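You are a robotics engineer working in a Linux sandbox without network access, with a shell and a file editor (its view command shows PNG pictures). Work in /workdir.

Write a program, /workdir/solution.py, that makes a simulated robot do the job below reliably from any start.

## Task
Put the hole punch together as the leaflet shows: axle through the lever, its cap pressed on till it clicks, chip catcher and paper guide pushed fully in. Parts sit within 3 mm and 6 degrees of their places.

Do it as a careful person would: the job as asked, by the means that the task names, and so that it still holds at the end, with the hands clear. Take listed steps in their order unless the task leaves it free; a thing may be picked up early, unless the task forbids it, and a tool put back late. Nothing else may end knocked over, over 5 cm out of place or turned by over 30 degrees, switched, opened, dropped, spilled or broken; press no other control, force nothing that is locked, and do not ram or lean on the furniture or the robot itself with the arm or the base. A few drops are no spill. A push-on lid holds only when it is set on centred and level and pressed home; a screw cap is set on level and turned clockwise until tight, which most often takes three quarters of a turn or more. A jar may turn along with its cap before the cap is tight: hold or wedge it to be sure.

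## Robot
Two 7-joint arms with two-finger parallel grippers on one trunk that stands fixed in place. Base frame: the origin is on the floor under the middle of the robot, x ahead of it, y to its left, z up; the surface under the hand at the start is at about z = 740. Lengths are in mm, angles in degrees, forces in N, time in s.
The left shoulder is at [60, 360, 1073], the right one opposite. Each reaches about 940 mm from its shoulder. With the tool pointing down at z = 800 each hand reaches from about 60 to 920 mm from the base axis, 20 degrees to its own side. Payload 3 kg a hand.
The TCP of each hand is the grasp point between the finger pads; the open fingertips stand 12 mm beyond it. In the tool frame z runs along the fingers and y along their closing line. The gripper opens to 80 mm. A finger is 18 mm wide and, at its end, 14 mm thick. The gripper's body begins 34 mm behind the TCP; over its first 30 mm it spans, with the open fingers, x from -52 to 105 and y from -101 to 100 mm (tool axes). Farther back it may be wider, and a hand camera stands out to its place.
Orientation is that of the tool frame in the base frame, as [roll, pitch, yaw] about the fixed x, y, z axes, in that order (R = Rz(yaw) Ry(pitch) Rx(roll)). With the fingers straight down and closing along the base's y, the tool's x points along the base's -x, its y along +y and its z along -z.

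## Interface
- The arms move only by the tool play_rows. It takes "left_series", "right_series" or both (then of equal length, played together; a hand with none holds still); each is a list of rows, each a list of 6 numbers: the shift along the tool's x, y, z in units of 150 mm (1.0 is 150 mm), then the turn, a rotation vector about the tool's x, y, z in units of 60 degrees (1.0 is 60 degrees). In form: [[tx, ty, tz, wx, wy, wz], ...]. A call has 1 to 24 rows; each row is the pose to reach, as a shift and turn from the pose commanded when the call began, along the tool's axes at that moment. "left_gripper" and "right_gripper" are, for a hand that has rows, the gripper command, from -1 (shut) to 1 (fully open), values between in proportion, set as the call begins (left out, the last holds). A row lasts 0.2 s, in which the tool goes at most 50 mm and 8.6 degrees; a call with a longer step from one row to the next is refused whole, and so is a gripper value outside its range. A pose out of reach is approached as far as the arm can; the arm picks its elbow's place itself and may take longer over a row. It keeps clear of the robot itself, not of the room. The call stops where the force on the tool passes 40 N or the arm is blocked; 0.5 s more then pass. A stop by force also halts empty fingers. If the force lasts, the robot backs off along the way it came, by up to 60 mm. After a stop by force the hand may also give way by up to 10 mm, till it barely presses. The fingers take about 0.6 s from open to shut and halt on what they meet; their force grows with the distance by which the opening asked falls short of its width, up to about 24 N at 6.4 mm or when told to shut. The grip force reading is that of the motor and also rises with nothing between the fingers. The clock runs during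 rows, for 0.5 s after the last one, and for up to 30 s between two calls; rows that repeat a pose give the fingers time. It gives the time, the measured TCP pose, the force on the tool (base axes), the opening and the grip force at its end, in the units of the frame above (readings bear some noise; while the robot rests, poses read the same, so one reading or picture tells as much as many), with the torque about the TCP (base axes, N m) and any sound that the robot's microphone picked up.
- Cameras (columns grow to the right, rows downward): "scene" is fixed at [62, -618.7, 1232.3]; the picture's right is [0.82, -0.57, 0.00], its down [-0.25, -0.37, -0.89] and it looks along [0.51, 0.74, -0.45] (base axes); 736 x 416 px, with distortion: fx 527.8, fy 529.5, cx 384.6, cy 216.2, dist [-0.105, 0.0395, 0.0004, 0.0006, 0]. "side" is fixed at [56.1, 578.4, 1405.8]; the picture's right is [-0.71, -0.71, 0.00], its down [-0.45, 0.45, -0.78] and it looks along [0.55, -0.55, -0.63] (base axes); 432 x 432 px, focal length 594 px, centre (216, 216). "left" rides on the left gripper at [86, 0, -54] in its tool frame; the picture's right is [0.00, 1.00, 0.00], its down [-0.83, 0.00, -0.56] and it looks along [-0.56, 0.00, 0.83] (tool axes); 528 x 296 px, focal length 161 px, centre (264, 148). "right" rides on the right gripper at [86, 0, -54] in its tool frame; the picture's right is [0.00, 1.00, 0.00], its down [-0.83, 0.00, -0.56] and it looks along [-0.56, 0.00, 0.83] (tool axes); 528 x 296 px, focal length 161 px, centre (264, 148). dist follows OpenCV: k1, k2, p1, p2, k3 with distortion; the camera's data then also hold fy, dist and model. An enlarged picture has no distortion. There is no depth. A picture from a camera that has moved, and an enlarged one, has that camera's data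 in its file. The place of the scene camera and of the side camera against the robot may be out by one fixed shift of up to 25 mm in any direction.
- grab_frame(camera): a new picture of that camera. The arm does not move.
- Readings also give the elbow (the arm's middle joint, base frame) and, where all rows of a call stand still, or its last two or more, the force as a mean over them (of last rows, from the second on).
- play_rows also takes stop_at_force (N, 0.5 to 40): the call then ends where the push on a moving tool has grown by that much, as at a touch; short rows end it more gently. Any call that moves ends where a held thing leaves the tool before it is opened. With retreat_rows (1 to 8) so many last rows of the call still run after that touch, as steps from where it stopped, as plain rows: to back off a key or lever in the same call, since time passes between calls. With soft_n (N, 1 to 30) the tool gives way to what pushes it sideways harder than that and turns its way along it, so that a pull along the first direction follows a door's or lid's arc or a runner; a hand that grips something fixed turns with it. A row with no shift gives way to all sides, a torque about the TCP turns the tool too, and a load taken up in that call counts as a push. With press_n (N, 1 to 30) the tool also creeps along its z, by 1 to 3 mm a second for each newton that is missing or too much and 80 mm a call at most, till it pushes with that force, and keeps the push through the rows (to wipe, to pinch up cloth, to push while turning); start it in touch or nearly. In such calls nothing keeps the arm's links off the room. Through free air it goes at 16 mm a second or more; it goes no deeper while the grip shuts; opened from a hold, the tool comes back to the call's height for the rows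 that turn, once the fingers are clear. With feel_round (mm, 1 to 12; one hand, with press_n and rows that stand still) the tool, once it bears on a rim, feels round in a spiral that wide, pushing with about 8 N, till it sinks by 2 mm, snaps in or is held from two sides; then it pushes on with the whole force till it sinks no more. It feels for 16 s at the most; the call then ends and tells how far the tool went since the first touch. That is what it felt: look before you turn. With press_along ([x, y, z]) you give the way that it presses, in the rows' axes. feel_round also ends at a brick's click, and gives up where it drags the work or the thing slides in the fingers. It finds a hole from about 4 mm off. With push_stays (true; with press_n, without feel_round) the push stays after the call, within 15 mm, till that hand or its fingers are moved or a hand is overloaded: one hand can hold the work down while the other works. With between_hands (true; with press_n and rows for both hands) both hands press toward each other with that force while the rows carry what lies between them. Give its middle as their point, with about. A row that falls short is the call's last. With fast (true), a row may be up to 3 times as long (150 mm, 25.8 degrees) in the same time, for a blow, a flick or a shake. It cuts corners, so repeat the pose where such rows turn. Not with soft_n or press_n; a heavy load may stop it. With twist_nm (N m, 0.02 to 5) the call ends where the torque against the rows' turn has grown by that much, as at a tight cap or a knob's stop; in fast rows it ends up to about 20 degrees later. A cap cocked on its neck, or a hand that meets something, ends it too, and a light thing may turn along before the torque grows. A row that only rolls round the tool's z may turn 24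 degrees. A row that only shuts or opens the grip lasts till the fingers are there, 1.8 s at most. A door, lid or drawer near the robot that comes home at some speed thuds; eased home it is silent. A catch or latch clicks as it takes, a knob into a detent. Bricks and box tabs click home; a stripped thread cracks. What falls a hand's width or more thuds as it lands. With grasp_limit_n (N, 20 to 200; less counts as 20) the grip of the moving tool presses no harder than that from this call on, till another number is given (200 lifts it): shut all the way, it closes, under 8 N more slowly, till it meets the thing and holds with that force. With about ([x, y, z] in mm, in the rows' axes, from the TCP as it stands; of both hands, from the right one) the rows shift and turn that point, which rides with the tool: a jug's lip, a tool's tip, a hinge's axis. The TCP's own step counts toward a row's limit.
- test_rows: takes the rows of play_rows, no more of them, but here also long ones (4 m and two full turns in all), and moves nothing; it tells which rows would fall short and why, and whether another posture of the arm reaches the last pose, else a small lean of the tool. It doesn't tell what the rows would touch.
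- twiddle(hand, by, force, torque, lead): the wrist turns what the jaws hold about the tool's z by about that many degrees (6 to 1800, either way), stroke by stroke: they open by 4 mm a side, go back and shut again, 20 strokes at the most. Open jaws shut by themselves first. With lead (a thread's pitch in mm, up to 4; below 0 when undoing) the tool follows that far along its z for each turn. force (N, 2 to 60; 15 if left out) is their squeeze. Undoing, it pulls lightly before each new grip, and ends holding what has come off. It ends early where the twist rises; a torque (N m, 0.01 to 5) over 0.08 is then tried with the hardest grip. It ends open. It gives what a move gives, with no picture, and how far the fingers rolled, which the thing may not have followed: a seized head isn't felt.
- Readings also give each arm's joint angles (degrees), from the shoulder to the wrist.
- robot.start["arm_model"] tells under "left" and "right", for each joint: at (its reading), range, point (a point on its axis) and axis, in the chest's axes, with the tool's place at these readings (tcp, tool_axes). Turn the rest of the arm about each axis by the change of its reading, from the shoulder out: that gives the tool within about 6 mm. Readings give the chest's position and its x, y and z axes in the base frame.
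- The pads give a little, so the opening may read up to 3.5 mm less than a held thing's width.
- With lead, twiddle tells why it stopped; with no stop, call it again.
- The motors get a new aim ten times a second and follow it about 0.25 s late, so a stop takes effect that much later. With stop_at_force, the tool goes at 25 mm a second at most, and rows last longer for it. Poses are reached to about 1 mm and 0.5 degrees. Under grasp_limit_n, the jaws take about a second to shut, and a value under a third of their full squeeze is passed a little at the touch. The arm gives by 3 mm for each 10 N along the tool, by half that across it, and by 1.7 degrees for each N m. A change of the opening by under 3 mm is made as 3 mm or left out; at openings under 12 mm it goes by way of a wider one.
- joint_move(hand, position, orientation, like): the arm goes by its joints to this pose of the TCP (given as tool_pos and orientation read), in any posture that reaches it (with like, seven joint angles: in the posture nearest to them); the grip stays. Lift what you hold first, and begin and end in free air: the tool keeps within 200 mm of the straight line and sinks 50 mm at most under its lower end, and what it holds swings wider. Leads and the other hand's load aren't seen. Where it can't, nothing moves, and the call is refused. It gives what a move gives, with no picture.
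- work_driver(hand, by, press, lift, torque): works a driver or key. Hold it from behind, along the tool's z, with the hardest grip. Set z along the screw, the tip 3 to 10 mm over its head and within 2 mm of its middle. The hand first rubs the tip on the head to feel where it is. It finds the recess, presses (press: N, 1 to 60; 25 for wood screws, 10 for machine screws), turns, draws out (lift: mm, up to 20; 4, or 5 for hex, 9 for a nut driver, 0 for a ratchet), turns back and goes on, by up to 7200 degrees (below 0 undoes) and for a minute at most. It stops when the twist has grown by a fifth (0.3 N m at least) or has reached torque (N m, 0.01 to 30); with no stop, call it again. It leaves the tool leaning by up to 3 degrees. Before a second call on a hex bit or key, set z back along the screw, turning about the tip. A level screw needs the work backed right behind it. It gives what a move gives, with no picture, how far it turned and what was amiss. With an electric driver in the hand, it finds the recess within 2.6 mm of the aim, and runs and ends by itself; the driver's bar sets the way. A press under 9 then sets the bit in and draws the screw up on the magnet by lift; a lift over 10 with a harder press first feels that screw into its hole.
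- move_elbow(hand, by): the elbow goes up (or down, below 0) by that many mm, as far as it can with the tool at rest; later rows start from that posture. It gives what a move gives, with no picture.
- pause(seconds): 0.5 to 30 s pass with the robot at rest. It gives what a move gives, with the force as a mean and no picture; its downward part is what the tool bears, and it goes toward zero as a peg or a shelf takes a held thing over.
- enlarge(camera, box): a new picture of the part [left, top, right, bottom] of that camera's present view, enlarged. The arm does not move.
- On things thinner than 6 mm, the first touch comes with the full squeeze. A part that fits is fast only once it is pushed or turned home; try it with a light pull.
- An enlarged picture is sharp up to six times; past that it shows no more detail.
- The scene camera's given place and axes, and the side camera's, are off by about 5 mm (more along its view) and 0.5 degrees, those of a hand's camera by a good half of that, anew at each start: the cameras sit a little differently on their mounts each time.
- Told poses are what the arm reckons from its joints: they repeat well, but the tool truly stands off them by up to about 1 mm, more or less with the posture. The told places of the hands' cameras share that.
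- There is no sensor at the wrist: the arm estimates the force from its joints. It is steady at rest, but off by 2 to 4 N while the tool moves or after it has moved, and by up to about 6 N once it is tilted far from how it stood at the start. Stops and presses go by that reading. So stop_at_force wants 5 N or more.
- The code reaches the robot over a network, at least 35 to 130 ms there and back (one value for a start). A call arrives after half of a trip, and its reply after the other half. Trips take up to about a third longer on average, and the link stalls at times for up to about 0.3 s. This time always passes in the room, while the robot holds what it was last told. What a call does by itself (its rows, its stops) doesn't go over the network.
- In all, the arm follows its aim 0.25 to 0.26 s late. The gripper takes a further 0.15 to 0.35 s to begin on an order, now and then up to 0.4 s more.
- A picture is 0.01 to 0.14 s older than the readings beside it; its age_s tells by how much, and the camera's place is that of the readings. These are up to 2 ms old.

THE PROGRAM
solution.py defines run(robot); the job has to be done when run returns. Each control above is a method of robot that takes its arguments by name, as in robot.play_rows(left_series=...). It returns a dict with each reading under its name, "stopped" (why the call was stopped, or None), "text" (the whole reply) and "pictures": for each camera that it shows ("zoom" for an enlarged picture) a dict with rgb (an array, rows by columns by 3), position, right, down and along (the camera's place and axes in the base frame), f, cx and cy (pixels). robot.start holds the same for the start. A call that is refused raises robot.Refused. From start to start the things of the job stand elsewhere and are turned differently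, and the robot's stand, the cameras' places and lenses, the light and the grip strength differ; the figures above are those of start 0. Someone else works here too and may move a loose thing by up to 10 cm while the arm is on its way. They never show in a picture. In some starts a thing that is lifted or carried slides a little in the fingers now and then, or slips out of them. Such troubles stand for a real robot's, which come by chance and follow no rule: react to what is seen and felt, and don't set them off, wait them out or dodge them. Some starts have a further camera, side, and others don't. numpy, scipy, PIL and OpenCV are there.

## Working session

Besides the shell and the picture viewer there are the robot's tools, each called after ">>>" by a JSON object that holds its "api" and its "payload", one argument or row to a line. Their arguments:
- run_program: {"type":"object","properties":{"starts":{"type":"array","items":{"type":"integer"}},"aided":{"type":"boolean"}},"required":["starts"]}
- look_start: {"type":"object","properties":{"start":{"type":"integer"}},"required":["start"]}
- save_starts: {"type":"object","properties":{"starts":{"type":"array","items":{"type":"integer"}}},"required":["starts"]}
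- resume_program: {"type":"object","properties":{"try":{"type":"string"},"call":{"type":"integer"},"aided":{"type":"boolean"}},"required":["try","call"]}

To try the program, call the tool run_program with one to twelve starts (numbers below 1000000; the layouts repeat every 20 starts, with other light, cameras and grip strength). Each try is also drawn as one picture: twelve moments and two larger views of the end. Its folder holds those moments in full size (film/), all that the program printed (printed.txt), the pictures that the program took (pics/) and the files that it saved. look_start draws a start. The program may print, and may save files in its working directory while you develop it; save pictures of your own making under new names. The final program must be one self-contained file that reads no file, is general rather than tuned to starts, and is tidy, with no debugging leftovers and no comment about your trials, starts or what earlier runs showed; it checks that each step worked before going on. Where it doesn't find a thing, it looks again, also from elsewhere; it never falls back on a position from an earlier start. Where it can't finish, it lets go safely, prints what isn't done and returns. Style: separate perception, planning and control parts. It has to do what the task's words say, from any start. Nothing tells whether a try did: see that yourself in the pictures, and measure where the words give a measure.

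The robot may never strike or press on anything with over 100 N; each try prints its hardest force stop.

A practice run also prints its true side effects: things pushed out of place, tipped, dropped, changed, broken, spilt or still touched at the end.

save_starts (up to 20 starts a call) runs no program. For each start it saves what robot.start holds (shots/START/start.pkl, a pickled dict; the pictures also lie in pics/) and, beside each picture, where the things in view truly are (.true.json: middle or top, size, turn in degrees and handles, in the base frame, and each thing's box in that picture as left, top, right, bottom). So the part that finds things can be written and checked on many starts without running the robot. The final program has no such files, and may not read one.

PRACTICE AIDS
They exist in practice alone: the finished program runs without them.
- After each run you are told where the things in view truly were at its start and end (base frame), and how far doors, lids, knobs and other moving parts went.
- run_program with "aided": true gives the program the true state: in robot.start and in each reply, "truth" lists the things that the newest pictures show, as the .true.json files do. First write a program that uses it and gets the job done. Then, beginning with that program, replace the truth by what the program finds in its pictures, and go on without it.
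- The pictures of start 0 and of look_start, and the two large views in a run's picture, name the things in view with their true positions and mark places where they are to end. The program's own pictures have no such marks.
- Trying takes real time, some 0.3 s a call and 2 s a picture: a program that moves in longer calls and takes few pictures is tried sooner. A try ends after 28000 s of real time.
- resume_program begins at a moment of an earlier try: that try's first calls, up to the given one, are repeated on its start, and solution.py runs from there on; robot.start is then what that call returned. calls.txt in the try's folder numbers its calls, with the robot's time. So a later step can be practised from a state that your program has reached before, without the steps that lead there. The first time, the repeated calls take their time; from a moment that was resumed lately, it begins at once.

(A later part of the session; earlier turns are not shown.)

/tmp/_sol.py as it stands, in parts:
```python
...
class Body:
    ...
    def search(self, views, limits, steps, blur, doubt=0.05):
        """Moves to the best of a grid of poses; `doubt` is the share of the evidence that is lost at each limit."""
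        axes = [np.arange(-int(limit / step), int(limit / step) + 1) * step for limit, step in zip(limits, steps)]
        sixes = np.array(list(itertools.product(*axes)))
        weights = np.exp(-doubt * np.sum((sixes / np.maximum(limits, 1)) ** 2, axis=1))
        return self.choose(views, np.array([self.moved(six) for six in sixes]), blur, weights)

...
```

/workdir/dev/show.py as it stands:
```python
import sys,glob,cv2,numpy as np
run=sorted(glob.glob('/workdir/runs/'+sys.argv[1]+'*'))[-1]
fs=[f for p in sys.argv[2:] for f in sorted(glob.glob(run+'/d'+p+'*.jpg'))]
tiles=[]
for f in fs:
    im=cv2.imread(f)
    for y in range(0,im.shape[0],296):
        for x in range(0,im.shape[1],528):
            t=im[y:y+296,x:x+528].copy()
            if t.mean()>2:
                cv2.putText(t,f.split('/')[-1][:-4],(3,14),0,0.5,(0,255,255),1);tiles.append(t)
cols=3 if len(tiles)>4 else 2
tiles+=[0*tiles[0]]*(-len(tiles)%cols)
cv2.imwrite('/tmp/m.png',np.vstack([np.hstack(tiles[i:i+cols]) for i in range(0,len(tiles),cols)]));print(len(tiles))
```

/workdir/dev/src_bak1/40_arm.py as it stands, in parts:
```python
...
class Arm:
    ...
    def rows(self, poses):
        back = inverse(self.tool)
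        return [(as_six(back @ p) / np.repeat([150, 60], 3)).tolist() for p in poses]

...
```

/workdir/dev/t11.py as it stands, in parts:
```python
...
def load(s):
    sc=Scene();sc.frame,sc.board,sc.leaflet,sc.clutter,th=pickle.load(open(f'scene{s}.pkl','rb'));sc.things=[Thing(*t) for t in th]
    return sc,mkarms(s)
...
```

```bash
cd /workdir/dev; export OMP_NUM_THREADS=1 OPENBLAS_NUM_THREADS=1; sed -i 's/02\[1-3\]/02[2-3]/' t38.py; timeout 500 python3 t38.py pin; W=220 ./tf 023_start119 | grep -B3 -A3 "SETBACK\|40\b.*stopped\|stopped: stopped.*F" | grep -v "^--" | cut -c1-200 | head -70
```

```text
022_start100/v154_m 0.42 161 dload [ 0.3 -0.  -0.3  0.2  0.5 -0.1] dims [ 2.62 47.72  7.73  9.42  0.28]
022_start100/v226_m 0.38 144 dload [ 0.3 -0.  -0.6  0.3  0.3 -0.2] dims [ 2.67 47.69  7.78  9.31  0.39]
022_start102/v166_m 0.41 154 dload [-0.9  0.   0.2  0.1  3.1 -0.2] dims [ 2.67 47.67  7.86  9.22  0.33]
022_start102/v220_m 0.43 168 dload [ 0.5  0.  -0.6  0.1  0.7 -0.1] dims [ 2.68 47.87  7.71  9.68  0.65]
022_start110/v156_m 0.32 105 dload [ 3.4  0.   2.6 -0.   1.9  0. ] dims [ 2.92 48.09  7.82  9.77  0.08]
022_start110/v182_m 0.14 50 dload [ 1.6  0.   2.4 -0.3 -4.8 -0.2] dims [ 2.92 47.38  7.82  9.8   0.15]
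022_start117/v163_m 0.43 140 dload [-0.2 -0.   0.3 -0.1  3.8  0.2] dims [ 2.59 47.48  7.82  9.1   0.39]
022_start117/v192_m 0.41 139 dload [-0.  -0.   0.4  0.   0.9  0.1] dims [ 2.59 47.41  7.92  9.05  0.18]
022_start117/v244_m 0.43 133 dload [ 1.2 -0.  -2.6 -0.2  0.8 -0.3] dims [ 2.62 47.29  7.91  9.63  0.08]
022_start117/v271_m 0.46 140 dload [ 0.3  0.  -0.1  0.1  0.   0.1] dims [ 2.58 47.71  7.9   9.59  0.06]
023_start116/v160_m 0.48 177 dload [ 0.1 -0.   0.2 -0.1  0.3  0.1] dims [ 2.9  47.36  7.94  9.32  0.15]
023_start116/v212_m 0.46 121 dload [ 0.6 -0.1 -0.9 -0.   0.1 -0.2] dims [ 2.83 47.57  7.96  9.76  0.02]
023_start119/v197_m 0.42 130 dload [ 1.1  0.  -1.9 -0.1 -0.2 -0.1] dims [ 2.9  47.46  8.    9.74  0.  ]
023_start119/v254_m 0.50 126 dload [ 0.3 -0.  -0.6  0.   0.2 -0. ] dims [ 2.73 47.84  7.71  9.69  0.5 ]
023_start119/v281_m 0.48 134 dload [-0.  -0.  -0.1  0.2  0.5 -0.1] dims [ 2.72 47.73  7.73  9.6   0.49]
023_start120/v159_m 0.44 182 dload [-0.3 -0.1 -0.1  0.1  0.1  0. ] dims [ 2.71 47.84  7.73  9.64  0.54]
023_start120/v239_m 0.40 151 dload [-0.5 -0.1  0.5 -0.  -0.3  0.1] dims [ 2.75 47.84  7.85  9.65  0.64]
023_start122/v162_m 0.48 187 dload [-0.3 -0.   0.2  0.5  2.6 -0.4] dims [ 2.72 47.5   7.82  9.21  0.13]
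023_start122/v216_m 0.44 160 dload [ 0.3 -0.  -0.   0.2  0.2 -0.1] dims [ 2.75 47.42  7.86  9.31  0.05]
[70|192] measure dframe [0.03 -0.07 0.24 -0.01 -0.01 0.09] dload [-0. -0. -0. 0. -0. 0.] part [14.48 -40.05 52.17 0. 0. 1.]
[78|203] measure dframe [-0.02 0.04 -0.08 -0.01 -0.01 0.02] dload [-0. -0. -0. 0. -0. 0.] part [15.33 -39.65 45.37 -0.01 -0. 1.]
[94|251] plan spring left 0.6 [668 184 766] lean11@162 yaw-18 -> [744 77 811] lean11@-18 yaw162 g[18. 0. 0.] short 0
[97|258] SETBACK the spring is no longer there
[116|309] survey [730.1 35.39 748.09 0. 0. -0.04] lever[760 236 769] 0.52 catcher[535 -272 753] 0.45 guide[591 250 762] 0.51 axle[805 -141 766] 0.32 pin[718 -114 754] 0.48 pin[759 -224 754] 0.42 cap[6
[130|366] plan spring left 0.6 [617 182 766] lean11@180 yaw-0 -> [744 77 811] lean11@-18 yaw162 g[18. 0. 0.] short 0
[138|378] shut left 13.7 33.9
[254|626] measure dframe [-0.89 1.06 1.24 0.06 0.04 0.03] dload [0.33 -0.02 -0.53 0.07 0.13 -0.02] part [16.72 -40.24 79.18 0. -0. 1.]
[262|636] measure dframe [0.09 -0.1 0.14 0.01 0. 0.02] dload [0. 0. 0. 0. 0. -0.] part [15.32 -39.54 69.98 -0. -0. 1.]
[270|645] measure dframe [-0.12 0.11 0.19 0. -0.01 0.04] dload [0. -0. 0. 0. 0. -0.] part [14.71 -39.96 48.34 0. 0. 1.]
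[274|651] call right {'stop_at_force': 8} stopped: stopped in row 4 ( [] [738.6 -1.3 839.6] F [0.1 0. 0.8] Fo [0.5 -1.3 -1.5] w 14.7
[274|651] NOT IN
[281|666] measure dframe [-0.2 0.03 1.26 0.06 0.03 -0.04] dload [0.02 -0.04 -0.07 0.18 0.31 -0.08] part [14.77 -40.5 80.46 0.01 0. 1.]
[289|676] measure dframe [0.15 -0.15 0.01 0. 0. 0.03] dload [-0. -0. -0. 0. 0. -0.] part [14.32 -40.44 68.83 -0.01 -0.01 1.]
[436|967] measure dframe [0.13 -0.05 -0.09 -0. 0.02 0.03] dload [-0. 0. 0. -0. 0.01 -0.] part [56.41 -45.03 78.77 0. -1. 0.]
[443|1007] touch left [786 113 834] lean30@-89 yaw-90 [-0.2 -0.8 -1.2] q[-8 58 30 76 6 44 -86] d[18 -21 10] gap 192
[444|1020] call right {'stop_at_force': 17} stopped: None [] [787.4 -42. 833.2] F [0.1 0.3 -1.3] Fo [-0.5 -0.5 -1.2] w 17.0
[445|1036] call right {'stop_at_force': 18} stopped: stopped in row 23 [] [788.6 -36.1 832.9] F [-0.1 1. -0.7] Fo [-0.9 1.5 -0.7] w 17.0
[449|1048] MISS left [-0.69 -1.07 -3.19 0.1 0.4 -0.] [-0.9 -1.5 -0.3] q[-26 -24 16 136 -3 80 -36] d[14 5 -5] gap 431
[460|1076] plan cap left 2.9 [678 -210 770] lean35@-89 yaw91 -> [787 116 836] lean34@-90 yaw90 g[16.4 0. 9.] short 0
[468|1092] shut left 16.6 33.2
[486|1127] touch right [789 -52 836] lean20@91 yaw91 [0.2 0.5 -0.3] q[16 59 6 64 18 52 -82] d[-2 2 -1] gap 97
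[487|1129] call left {'stop_at_force': 17} stopped: None [] [787.6 121.1 835.2] F [0.4 -0.4 -2.] Fo [0.2 0.5 -0.2] w 16.6
[488|1146] call left {'stop_at_force': 30} stopped: None ['heard: snap'] [790.5 115.8 835.2] F [-4.2 26.2 1.1] Fo [-3.3 -26.7 2.1] w 16.6
[489|1149] call left {'left_gripper': -0.32999999999999996} stopped: stopped in row 1 ( [] [790.9 113.5 835.1] F [-0.2 0.7 -0.8] Fo [-0.3 -0.4 -0.8] w 26.5
[492|1160] MISS right [0.65 -0.22 3.07 -0.35 -0.2 -0.19] [-0.9 1.2 -0.5] q[5 -24 -12 137 -12 80 -27] d[-14 -5 5] gap 534
[505|1197] plan catcher right 1.9 [481 -237 759] lean31@-33 yaw148 -> [749 -60 771] lean30@91 yaw-89 g[129. 0. 19.] short 22
[513|1207] shut right 30.7 33.8
[633|1518] measure dframe [-0.03 -0.16 0.06 0.02 0.01 -0.04] dload [0. 0. 0. -0. -0. -0.] part [-42.86 48.25 4.34 -0. 1. 0.]
[641|1555] touch right [690 -51 768] lean40@91 yaw-89 [-1. -0.1 -0.8] q[11 51 12 93 54 37 62] d[-3 3 -1] gap 166
[642|1564] call left {'stop_at_force': 17} stopped: None [] [687.6 139. 769.9] F [-1.6 -0.3 0.8] Fo [-1. -0.2 -0.8] w 21.4
[643|1584] call left {'stop_at_force': 27} stopped: stopped in row 24 [] [688.9 132.5 770.5] F [-1.8 1. 0.6] Fo [-1.3 -2. -0.8] w 21.4
```

```bash
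cd /workdir/dev; ./tf 023_start122 440 640 | cut -c1-170; python3 show.py 023_start122 477_catcher8 486_catcher20 501_catcher8
```

```text
[440|1079] call left {'stop_at_force': 17} stopped: None [] [687.4 112. 833.2] F [-0.9 2.2 0.8] Fo [-2.8 0.5 -1.] w 16.9
[441|1094] call left {'stop_at_force': 30} stopped: stopped in row 24 ['heard: snap'] [688.2 106. 833.5] F [-1.3 4.2 1.] Fo [-3.6 0.8 0.3] w 16.9
[456|1139] plan catcher right 2.3 [453 -202 765] lean31@69 yaw-98 -> [647 -63 771] lean30@90 yaw-90 g[129. 0. 19.] short 22
[464|1154] shut right 30.8 25.5
[472|1175] call left {} stopped: None ['left hand out of reach, approached as far as the arm can: row 6 (row 6: the arm would meet the other arm; short by 15.0 mm and 4.0
[473|1176] MISS left [79.2 30.09 57.8 3.18 -26.29 12.61] [-0.3 0.7 1.4] q[7 23 33 113 -26 40 64] d[38 -22 14] gap 32
[474|1182] MISS left [1.12 -1.15 -1.98 -0.02 0.2 -0.29] [-0.1 1.1 -1.1] q[-19 -24 10 136 -5 80 -34] d[8 3 -3] gap 532
[477|1189] measure dframe [0.56 1.81 0.64 -0.04 -0.03 0.1] dload [-1.02 0.25 2.14 -3.3 3.39 -2.15] part [14.84 -78.95 7.94 0.01 -1. -0.05]
[486|1202] measure dframe [-0.24 -0.25 -0. -0.01 0.01 0.08] dload [2.57 -0.76 -0.7 -1.45 5.54 -0.43] part [16.59 -62.71 17.76 -0.01 -1. -0.09]
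[490|1214] call right {'stop_at_force': 8} stopped: stopped in row 4 ( [] [648.3 -154. 771.8] F [-2.3 -1.1 -0.5] Fo [0.9 1.4 0.3] w 30.6
[490|1214] NOT IN
[497|1235] call left {} stopped: None ['left hand out of reach, approached as far as the arm can: row 5 (row 5: the arm would meet the other arm; short by 5.0 mm and 2.0 
[497|1235] MISS left [53.67 41.59 31.48 1.08 -18.37 26.25] [-1.1 2.1 1.] q[6 24 30 107 -12 48 36] d[24 -13 8] gap 51
[499|1247] MISS left [2.79 1.09 1.08 -0.12 -0. 0.38] [-0.3 2.2 -0.5] q[9 40 27 77 -1 72 71] d[23 -15 8] gap 90
[501|1250] measure dframe [0.1 1.31 0.95 -0.02 0.02 -0.37] dload [-3.18 0.26 1.07 3.09 0.58 2.31] part [17.02 -81.54 1.91 -0.01 -1. -0.01]
[510|1263] measure dframe [0.14 -0.32 -0.03 -0.01 0. 0.04] dload [0. -0. -0. -0. 0.03 0.] part [15.26 -65.51 5.54 -0. -1. -0.]
[519|1279] measure dframe [-0.07 -0.6 -0.14 -0.01 -0. 0.05] dload [0. -0. -0. 0. 0.03 -0.] part [14.82 -46.16 4.65 -0. -1. 0.]
[527|1317] touch left [638 113 765] lean50@-90 yaw90 [-1.1 1.2 1.7] q[-20 53 39 110 47 28 52] d[22 -21 10] gap 126
[528|1329] call right {'stop_at_force': 15} stopped: None [] [647.9 -59.8 774.2] F [-4.4 -1.4 1.] Fo [-1. 1. 1.9] w 30.4
[546|1378] touch left [639 113 764] lean50@-90 yaw90 [-0.8 2.1 1.7] q[-21 53 40 110 45 28 53] d[23 -23 11] gap 524
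[547|1380] shut right 0.0 18.4
[552|1395] touch right [648 -80 771] lean40@90 yaw-90 [-2.4 -1. 2.6] q[19 44 1 104 69 40 51] d[-15 12 -5] gap 104
[553|1398] call right {'stop_at_force': 17} stopped: None [] [647.2 -60. 770.] F [-1.9 -1.2 0.8] Fo [0.5 1.3 3.7] w 0.0
[554|1416] call right {'stop_at_force': 27} stopped: None [] [650.1 -54.7 770.3] F [-6.3 -26.3 0.1] Fo [-6.2 26.8 5.1] w 0.0
[565|1453] straighten right q[34 -29 -37 136 -22 84 -17] d[-38 -15 15] gap 537
[572|1469] plan guide left 2.6 [446 337 768] lean30@-29 yaw152 -> [588 136 772] lean30@-90 yaw90 g[139.4 0. 20.] short 0
[580|1492] call left {} stopped: None ['left hand out of reach, approached as far as the arm can: row 1 (row 1: joint 6, 7 at its end (1 is at the shoulder); short by 10.
[581|1497] call left {'stop_at_force': 8} stopped: None ['left hand out of reach, approached as far as the arm can: row 2 (row 2: joint 6, 7 at its end (1 is at the shoul
[582|1501] call left {'stop_at_force': 8} stopped: None ['left hand out of reach, approached as far as the arm can: row 2 (row 2: joint 6, 7 at its end (1 is at the shoul
[583|1507] call left {'stop_at_force': 8} stopped: None ['left hand out of reach, approached as far as the arm can: row 2 (row 2: joint 6, 7 at its end (1 is at the shoul
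[584|1524] shut left 20.9 26.3
[596|1593] measure dframe [-0.17 0.66 0.07 -0.09 -0.03 -0.3] dload [0.06 -0.02 0.99 0.38 -2.18 0.24] part [-42.22 79.19 -0.34 -0.01 1. 0.03]
[605|1607] measure dframe [0.11 -0.03 0.4 -0.01 0.02 -0.06] dload [0.61 0.18 -0.29 0.31 -1.64 0.38] part [-43.64 68.29 2.35 0. 1. 0.02]
[614|1618] measure dframe [0.27 0.05 0.41 -0. 0.01 0.34] dload [-0.01 0. 0. -0.01 -0.1 0.01] part [-42.6 47.95 3.92 0. 1. 0.]
[624|1649] touch right [588 -50 765] lean50@91 yaw-89 [-2.9 -4.1 -0.9] q[4 43 20 113 77 35 38] d[0 0 0] gap 164
[625|1662] call left {'stop_at_force': 17} stopped: None [] [588.3 142.6 793.9] F [0.2 -0.2 1.8] Fo [-2.6 -4.4 -0.8] w 20.9
[626|1679] call left {'stop_at_force': 27} stopped: None [] [590.5 131.4 795.] F [-1.1 22.5 1.7] Fo [-10.4 -27.5 1.9] w 20.9
15
```

View /tmp/m.png

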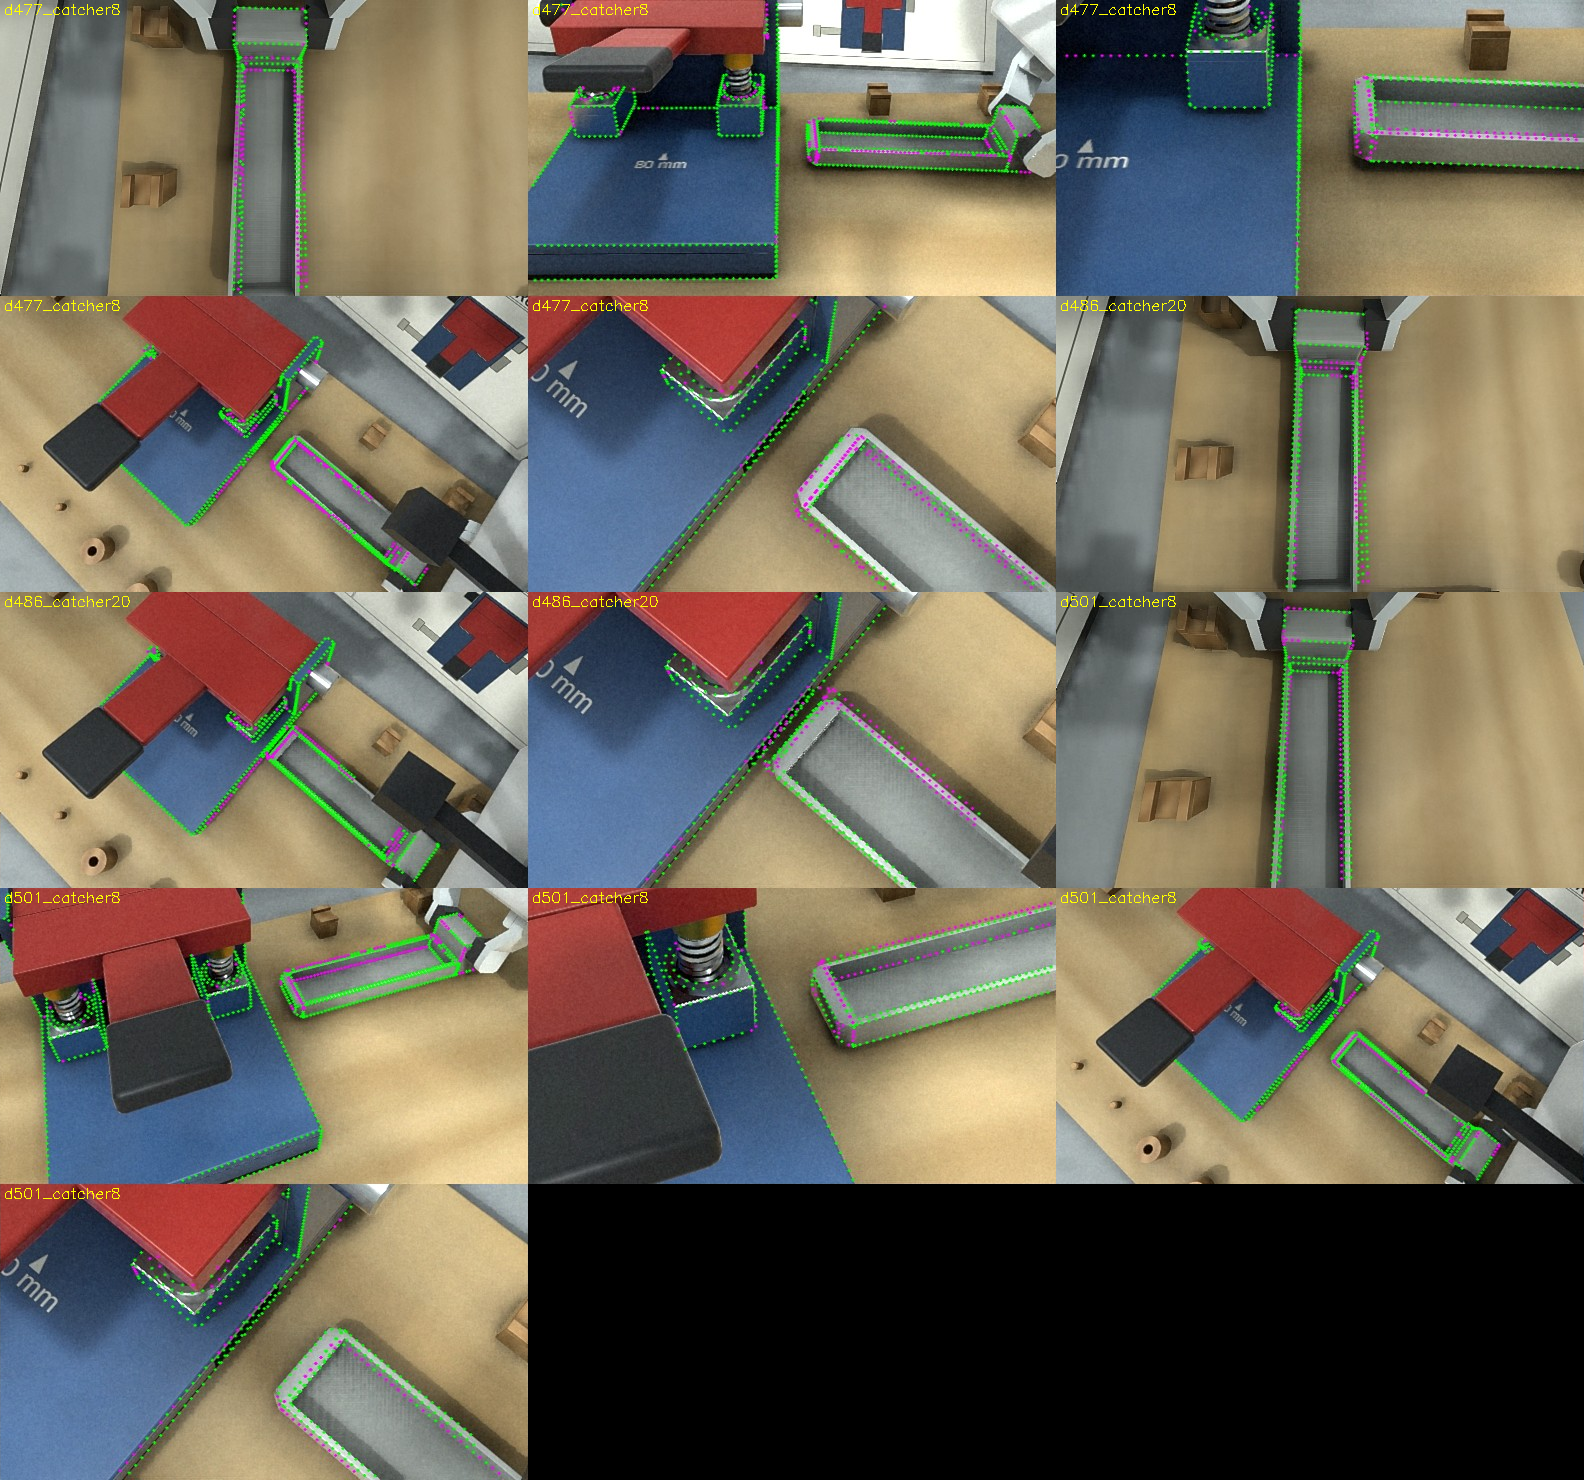

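```bash
cd /workdir/dev; export OMP_NUM_THREADS=1 OPENBLAS_NUM_THREADS=1; cat t36.py; grep "^\[\(456\|46[0-9]\|477\|486\|501\)|" ../runs/023_start122*/trace.txt | grep "share\|inspect\|slid" | cut -c1-170; grep -i "catcher" ../runs/023_start122*/printed.txt | head; python3 - <<'E'
import json,glob
for s in (2,22):
    for f in glob.glob(f'/workdir/shots/{s}/pics/*scene*.true.json'):
        for t in json.load(open(f)) if isinstance(json.load(open(f)),list) else json.load(open(f)).get('things',[]):
            if 'catch' in str(t): print(s,t)
E
python3 show.py 023_start122 456 46
```

```text
# candidates of every measure: python3 t36.py RUNGLOB
import sys,lib
from ld import *
def cands(f):
    d=pickle.load(open(f,'rb'))
    if 'watcher' not in d: return
    vs=mkviews(d['views']);sc=mkscene(d['scene']);again=d['again'];tr=d['trusted'];kind=d['part']
    c=Assembly.__new__(Assembly);c.scene=sc;c.frame=Body(SHAPES['frame'],d['frame'],None)
    for v in vs:
        v.blockers=[(s,p) for s,p in v.blockers if not any(s is q and np.allclose(p,r) for q,r in sc.solids())]+sc.solids()
        if again and v.station!=tr: v.camera=d['watcher']
    load=Body(SHAPES[kind],d['load'],IN_HAND,d['hand']);expected=d['load']
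    vs=c.track_frame(vs,tr,again);F=c.frame.pose
    slid=load.has_slid(mkviews([d['last']])[0],vs[0]);swing=80/max(np.linalg.norm(apply(expected,load.shape.corners),axis=1).max(),20)
    out=[]
    for slip in (0.02,0.4,1,2.5):
        k=np.array([1,1,1,1,0.15 if kind=='cap' else 1,1]);c.frame.pose=F
        load.pose,load.spreads=expected,IN_HAND*min(slip,1)*k
        load.search(vs,slip*np.array([6,0,6,0,12,0])*k,(1.2,1,1.2,1,swing,1),1.2,0.05/load.shape.trust**0.6)
        V=refine(vs,[c.frame,load],(2,1.5,1,.7,.5),tr);sh=load.share(V);L=sum(load.outline(v).lengths.sum() for v in V)
        out.append('%.2f %3.0f %s'%(sh,sh*L,as_six(load.pose@inverse(expected))[[0,2,4]].round(0).astype(int)))
    print('  ' if again else '>>',f.split('start')[1][:-12],kind[:3],'S' if slid else '-','L%3.0f'%L,' | '.join(out),flush=True)
for run in sys.argv[1:]:
    for f in sorted(glob.glob('/workdir/runs/%s/v*_measure.pkl'%run)): cands(f)
[456|1139] inspect catcher True [ 464.76 -139.79  759.52] axis [-0.17 -0.99 -0.01] share 0.34
[477|1188]   share frame 0.36 1072 [632.48  36.26 748.33   0.01  -0.03   0.45]
[477|1188]   slid False
[477|1188]   share catcher 0.26 1015 in hand [105.89   0.32  75.78  -0.89   0.    -0.45]
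[477|1189]   share catcher 0.28 1158 in hand [105.43   0.77  76.08  -0.89   0.01  -0.45]
[486|1201]   share frame 0.32 439 [631.74  35.63 748.54  -0.04  -0.03   0.47]
[486|1201]   slid False
[486|1201]   share catcher 0.31 700 in hand [105.47   0.79  76.03  -0.89   0.01  -0.45]
[486|1202]   share catcher 0.35 793 in hand [114.86   0.97  64.82  -0.93   0.    -0.36]
[501|1248]   share frame 0.36 904 [631.97  37.05 748.25  -0.     0.01   0.21]
[501|1248]   slid False
[501|1249]   share catcher 0.35 1298 in hand [112.52   2.8   64.4   -0.94  -0.01  -0.35]
[501|1250]   share catcher 0.38 1419 in hand [112.26   2.42  64.82  -0.94  -0.02  -0.35]
2 {'name': 'chip catcher', 'centre': [464.0, -140.0, 760.0], 'size': [131.0, 31.0, 26.0], 'yaw': -100.0, 'tilt': 16, 'foot_top_z': [740.0, 780.0], 'box': [406, 240, 455, 272]}
2
```

View /tmp/m.png

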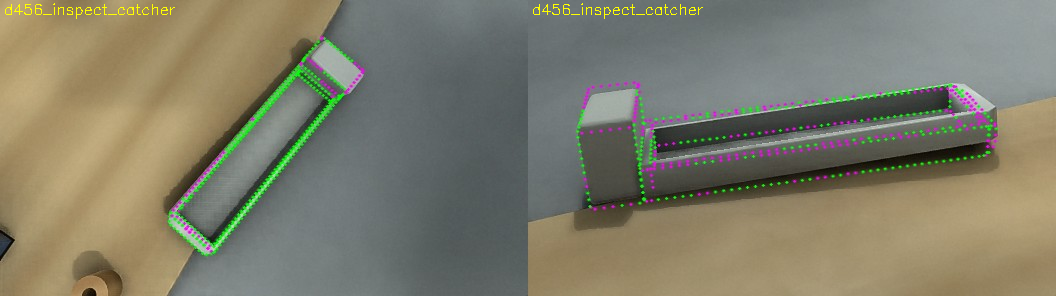

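```bash
cd /workdir/dev; awk -F'[[|]' '$2+0>=572 && $2+0<=640' ../runs/023_start122*/trace.txt | sed 's/  */ /g' | cut -c1-330 | grep -v "face\|share frame"; python3 show.py 023_start122 572 57 596_guide8 63
```

```text
[572|1468] inspect guide True [505.42 305.04 761.76] axis [-0.88 0.47 0. ] share 0.37
[572|1469] plan guide left 2.6 [446 337 768] lean30@-29 yaw152 -> [588 136 772] lean30@-90 yaw90 g[139.4 0. 20. ] short 0
[576|1487] call left {'hand': 'left', 'by': 300} stopped: None ['left hand out of reach, approached as far as the arm can: row 1'] [446.3 336.3 803.3] F [ 0.5 -2.9 3.2] Fo [-2.5 0.1 1.3] w 33.0
[576|1487] angles [-63.2 37.5 59. 166.6 19.3 -32.8 116.9] [ -9.3 -23.3 1. 136.6 -8. 79.2 -31.1] gap 627
[577|1487] call left {'hand': 'left', 'by': 300} stopped: None ['left hand out of reach, approached as far as the arm can: row 1'] [446.3 336.3 803.3] F [ 0.5 -2.9 3.1] Fo [-2.4 -0.1 1.3] w 33.0
[577|1487] angles [-63.2 37.4 59. 166.6 19.3 -32.8 116.9] [ -9.3 -23.3 1. 136.6 -8. 79.2 -31.1] gap 627
[578|1488] call left {'hand': 'left', 'by': 300} stopped: None ['left hand out of reach, approached as far as the arm can: row 1'] [446.3 336.3 803.3] F [ 0.5 -2.9 3.1] Fo [-2.5 0. 1.3] w 33.0
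[578|1488] angles [-63.2 37.4 59. 166.6 19.3 -32.8 116.9] [ -9.3 -23.3 1. 136.6 -8. 79.2 -31.1] gap 627
[578|1488] elbow left [-63. 37. 59. 167. 19. -33. 117.] q[-63 37 59 167 19 -33 117] d[ 63 -114 89] gap 627
[579|1489] share guide 0.36 158 [567.68 271.92 748.11 0.31 0.76 152.07]
[580|1492] call left {} stopped: None ['left hand out of reach, approached as far as the arm can: row 1 (row 1: joint 6, 7 at its end (1 is at the shoulder); short by 10.0 mm and 1.0 degrees)'] [445.9 337.6 798.3] F [ 0.9 -0.4 2.7] Fo [-0.9 -1. 0.2] w 33.0
[580|1492] angles [-61.7 37.3 56.7 166.3 17.3 -32.4 118.5] [ -9.3 -23.3 1. 136.6 -8. 79.2 -31.1] gap 632
[581|1497] call left {'stop_at_force': 8} stopped: None ['left hand out of reach, approached as far as the arm can: row 2 (row 2: joint 6, 7 at its end (1 is at the shoulder); short by 6.0 mm and 0.0 degrees)'] [445.8 337.2 795.4] F [0.9 0.3 3.1] Fo [-1.3 -1.5 0. ] w 33.0
[581|1497] angles [-61.1 38. 56. 166.1 17.2 -32.9 118.1] [ -9.3 -23.3 1. 136.6 -8. 79.2 -31.1] gap 632
[582|1501] call left {'stop_at_force': 8} stopped: None ['left hand out of reach, approached as far as the arm can: row 2 (row 2: joint 6, 7 at its end (1 is at the shoulder); short by 6.0 mm and 0.0 degrees)'] [445.8 337.3 792.3] F [ 1.3 -0.8 2.7] Fo [-1.1 -1.5 -0.3] w 33.0
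[582|1501] angles [-60.6 38.8 55.3 165.8 17.1 -33.4 117.8] [ -9.3 -23.3 1. 136.6 -8. 79.2 -31.1] gap 632
[583|1507] call left {'stop_at_force': 8} stopped: None ['left hand out of reach, approached as far as the arm can: row 2 (row 2: joint 6, 7 at its end (1 is at the shoulder); short by 7.0 mm and 0.0 degrees)'] [446. 337.4 789.3] F [ 0.6 -0.7 2. ] Fo [-1.1 -1.4 -0.5] w 33.0
[583|1507] angles [-60.4 39. 54.8 165.4 17. -32.6 117.3] [ -9.3 -23.3 1. 136.6 -8. 79.2 -31.1] gap 634
[583|1507] reach left [ 11.51 -0.44 -17.6 -1.02 -0.62 0.17] F [ 0.6 -0.7 2. ]
[584|1524] shut left 20.9 26.3
[596|1592] slid False
[596|1592] share guide 0.27 564 in hand [ 95.22 -0.31 109.3 -0.85 -0. -0.53]
[596|1593] share guide 0.27 567 in hand [ 95.29 -0.39 109.2 -0.85 -0. -0.53]
[596|1593] measure dframe [-0.17 0.66 0.07 -0.09 -0.03 -0.3 ] dload [ 0.06 -0.02 0.99 0.38 -2.18 0.24] part [-42.22 79.19 -0.34 -0.01 1. 0.03]
[599|1600] reach left [-0.11 -0.02 0.64 0. -0.17 0.14] F [1.3 2.1 1.1]
[602|1604] reach left [-0.69 -0.69 -1.25 -0.29 0.43 -0.02] F [0.5 2.7 1.1]
[605|1607] slid False
[605|1607] share guide 0.24 315 in hand [ 95.06 -0.29 109.45 -0.85 -0. -0.53]
[605|1607] share guide 0.33 433 in hand [ 92.67 -0.11 111.69 -0.83 -0. -0.56]
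[605|1607] measure dframe [ 0.11 -0.03 0.4 -0.01 0.02 -0.06] dload [ 0.61 0.18 -0.29 0.31 -1.64 0.38] part [-43.64 68.29 2.35 0. 1. 0.02]
[608|1611] reach left [ 0.57 -0.35 -0.46 -0.07 -0.12 0.25] F [0.1 1.9 1.6]
[614|1618] slid False
[614|1618] share guide 0.29 319 in hand [ 92.46 -0.09 111.86 -0.83 -0. -0.56]
[614|1618] share guide 0.28 307 in hand [ 91.75 0.31 111.78 -0.83 -0.01 -0.56]
[614|1618] measure dframe [ 0.27 0.05 0.41 -0. 0.01 0.34] dload [-0.01 0. 0. -0.01 -0.1 0.01] part [-42.6 47.95 3.92 0. 1. 0. ]
[617|1625] reach left [-0.39 0.2 0.76 0.02 -0.32 0.13] F [-0.2 0.4 1.5]
[621|1641] call right {'hand': 'right', 'by': 300} stopped: None ['right hand out of reach, approached as far as the arm can: row 1'] [587.7 -59.3 765.4] F [-2.8 -0.3 0.3] Fo [0.5 2.4 2.3] w 16.1
[621|1641] angles [ 3.7 42.3 19.5 113.6 77.4 35.4 36.7] [-38.5 41.9 46.3 128.5 13.7 21. 77.4] gap 172
[621|1641] elbow right [-28. 59. 52. 119. 34. 14. 60.] q[ 4 42 20 114 77 35 37] d[0 0 0] gap 172
[624|1649] touch right [588 -50 765] lean50@91 yaw-89 [-2.9 -4.1 -0.9] q[ 4 43 20 113 77 35 38] d[0 0 0] gap 164
[625|1662] call left {'stop_at_force': 17} stopped: None [] [588.3 142.6 793.9] F [ 0.2 -0.2 1.8] Fo [-2.6 -4.4 -0.8] w 20.9
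[626|1679] call left {'stop_at_force': 27} stopped: None [] [590.5 131.4 795. ] F [-1.1 22.5 1.7] Fo [-10.4 -27.5 1.9] w 20.9
[634|1711] call left {'hand': 'left', 'by': 300} stopped: None ['left hand out of reach, approached as far as the arm can: row 1'] [612. 114.2 873.2] F [ 0.4 1.1 -0.7] Fo [-1.2 -0.1 -0.1] w 30.8
[634|1711] angles [ 0.7 32.8 24.5 104.3 -9.1 57.9 -150.9] [ -7.3 -23. -0.6 136.3 -8.6 79.7 -30.2] gap 421
[634|1711] elbow left [ -34. 63. 72. 101. -54. 76. -125.] q[ 1 33 24 104 -9 58 -151] d[ 18 -12 7] gap 421
[638|1720] share guide 0.48 252 [589.89 10.46 753.91 -1.15 -0.3 86.8 ]
[638|1720] examine guide short -0.8 share 0.48 [-0.83 0. -0. 0. 0. 0. ]
12
```

View /tmp/m.png

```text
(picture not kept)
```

```bash
cd /workdir/dev; cat src/30_kinematics.py
```

```text
# ======================================================================================================================
# Planning: kinematics
# ======================================================================================================================

class Kinematics:
    """One arm's joints, worked for many postures at once."""

    EASY = np.array([0, 10, 0, 110, 0, 60, -45.0])
    PULL = np.array([0.4, 0, 1, 0, 0.6, 0.1, 0.05])
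    ARM_BALLS = ((1, 2, 0.5, 75), (1, 2, 1, 75), (3, 4, 0, 75), (3, 4, 0.25, 70), (3, 4, 0.5, 65), (3, 4, 0.75, 65), (3, 4, 1, 70))
    HAND_BALLS = np.array([(0, 0, -215, 65), (0, 0, -140, 52), (-15, 0, -72, 48), (4, 62, -72, 55), (4, -62, -72, 55),
                           (92, 0, -68, 28), (0, 20, -12, 26), (0, -20, -12, 26)], float)

    def __init__(self, start, hand):
        model = start["arm_model"][hand]
        chest = pose(start["chest position"], np.array(start["chest axes"], float).T)
        self.zero = np.array(model["at"], float)
        self.low, self.high = np.array(model["range"], float).T
        self.anchors = apply(chest, model["point"])
        self.axes = unit(np.array(model["axis"], float) @ chest[:3, :3].T)
        self.tool = chest @ pose(model["tcp"], Rotation.from_matrix(np.array(model["tool_axes"], float).T).as_matrix())

    def forward(self, angles):
        """Tool poses, and the joints' anchor points and axes."""
        turns = np.radians(angles - self.zero)
        rotation, shift = np.tile(np.eye(3), (len(angles), 1, 1)), np.zeros((len(angles), 3))
        anchors, axes = [], []
        for anchor, axis, angle in zip(self.anchors, self.axes, turns.T):
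            anchors.append(rotation @ anchor + shift)
            axes.append(rotation @ axis)
            cross = np.cross(np.eye(3), axis)
            rotation = rotation @ (np.eye(3) + np.sin(angle)[:, None, None] * cross
                                   + (1 - np.cos(angle))[:, None, None] * (cross @ cross))
            shift = anchors[-1] - rotation @ anchor
        tools = np.tile(np.eye(4), (len(angles), 1, 1))
        tools[:, :3, :3], tools[:, :3, 3] = rotation, shift
        return tools @ self.tool, np.stack(anchors, axis=1), np.stack(axes, axis=1)

    def balls(self, angles, load=None):
        """The centres (for each posture) and the radii of balls that enclose the arm, the hand and its load."""
        tools, anchors, _ = self.forward(np.atleast_2d(angles))
        links = [anchors[:, a] + share * (anchors[:, b] - anchors[:, a]) for a, b, share, _ in self.ARM_BALLS]
        hand = self.HAND_BALLS
        if load:
            hand = np.vstack([hand, np.insert(apply(load.pose, load.shape.skin(25.0)), 3, 0, axis=1)])
        centres = hand[:, :3] @ tools[:, :3, :3].transpose(0, 2, 1) + tools[:, None, :3, 3]
        radii = np.r_[[ball[3] for ball in self.ARM_BALLS], hand[:, 3]]
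        return np.concatenate([np.stack(links, axis=1), centres], axis=1), radii

    def solve(self, targets, angles, rounds=26):
        """Postures for the target poses, found from the given ones, and whether each reaches its target."""
        angles = np.array(np.broadcast_to(angles, (len(targets), 7)), float)
        low, high = self.low + 4, self.high - 4
        for step in range(rounds + 1):
            tools, anchors, axes = self.forward(angles)
            twist = Rotation.from_matrix(targets[:, :3, :3] @ tools[:, :3, :3].transpose(0, 2, 1)).as_rotvec()
            error = np.hstack([(targets[:, :3, 3] - tools[:, :3, 3]) / 300, twist])
            if step == rounds:
                return angles, np.linalg.norm(error, axis=1) < 0.004
            jacobian = np.concatenate([np.cross(axes, tools[:, None, :3, 3] - anchors) / 300, axes], axis=2)
            crowding = np.maximum(low + 25 - angles, 0) - np.maximum(angles - high + 25, 0)
            wish = np.radians(0.12 * self.PULL * (self.EASY - angles) + 0.3 * crowding) * (step < rounds - 4)
            freedom = np.clip(np.minimum(angles - low, high - angles) / 8, 0.05, 1)[..., None]
            left = error - np.einsum("nj,njk->nk", wish, jacobian)
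            gram = jacobian.transpose(0, 2, 1) @ (jacobian * freedom) + 1e-3 * np.eye(6)
            change = wish + ((jacobian * freedom) @ np.linalg.solve(gram, left[..., None]))[..., 0]
            change *= np.minimum(1, 0.4 / np.maximum(np.abs(change).max(axis=1, keepdims=True), 1e-9))
            angles = np.clip(angles + np.degrees(change), low, high)

    def strain(self, angles):
        """How awkward postures are: near joint limits, with a straight elbow or wrist, or with the elbow swung aside."""
        room = np.minimum(angles - self.low, self.high - angles)
        return (np.sum(np.maximum(1 - room / 25, 0) ** 2, axis=1) * 2 + np.maximum(1 - (angles[:, 3] - 27) / 25, 0) ** 2
                + 1.5 * np.maximum(1 - angles[:, 5] / 28, 0) ** 2 + (angles[:, 2] / 70) ** 2 + (angles[:, 4] / 130) ** 2)

    def postures(self, targets):
        """The easiest posture for each target, and its strain (infinite where it is out of reach)."""
        seeds = [self.EASY + (0, 0, 0, 0, bend, 0, roll) for bend, roll in ((0, -70), (0, 70), (90, -80), (-90, 80))]
        angles, reached = self.solve(np.tile(targets, (len(seeds), 1, 1)), np.repeat(seeds, len(targets), axis=0))
        strain = np.where(reached, self.strain(angles), np.inf).reshape(len(seeds), -1)
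        best = strain.argmin(axis=0), np.arange(len(targets))
        return angles.reshape(len(seeds), -1, 7)[best], strain[best]
```

```bash
cd /workdir/dev; cat ../runs/02[0-3]*/trace.txt | sed 's/  */ /g; s/\[ /[/g; s/ \]/]/g' | python3 -c "
import sys,re,numpy as np
n=0;rows=[]
for l in sys.stdin:
    m=re.search(r'q\[([-0-9 ]+)\] d\[([-0-9 ]+)\]',l)
    if not m: continue
    q=np.array(m[1].split(),int);d=np.array(m[2].split(),int);p=q[[2,4,6]]-d;n+=1
    rows.append((abs(p[1]),abs(d).max()))
    if abs(d).max()>60 or abs(p[1])>85: print(l.split()[1:3],re.findall(r'lean\S+ yaw\S+',l),q,'planned j3,5,7',p)
print(n)
" | cut -c1-150 | head -70; python3 - <<'E'
import pickle
s=pickle.load(open('/workdir/shots/0/start.pkl','rb'));print(s['arm_model']['left']['range'])
E
```

```text
['elbow', 'right'] [] [ 49  50 -16  86 -88  43 -49] planned j3,5,7 [-15 -88 -49]
['elbow', 'right'] [] [ 47  44 -19  96 -98  38 -40] planned j3,5,7 [ -13 -101  -41]
['elbow', 'left'] [] [-54 -10  71 152  -6  28  83] planned j3,5,7 [  6 -24  96]
['face', 'left'] ['lean13@60 yaw60'] [-54 -10  71 152  -6  28  83] planned j3,5,7 [  6 -24  96]
['elbow', 'left'] [] [-63  37  59 167  19 -33 117] planned j3,5,7 [ -4 133  28]
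955
[[-164.0, 164.0], [-99.0, 99.0], [-164.0, 164.0], [6.0, 174.0], [-164.0, 164.0], [-33.0, 179.0], [-209.0, 119.0]]
```

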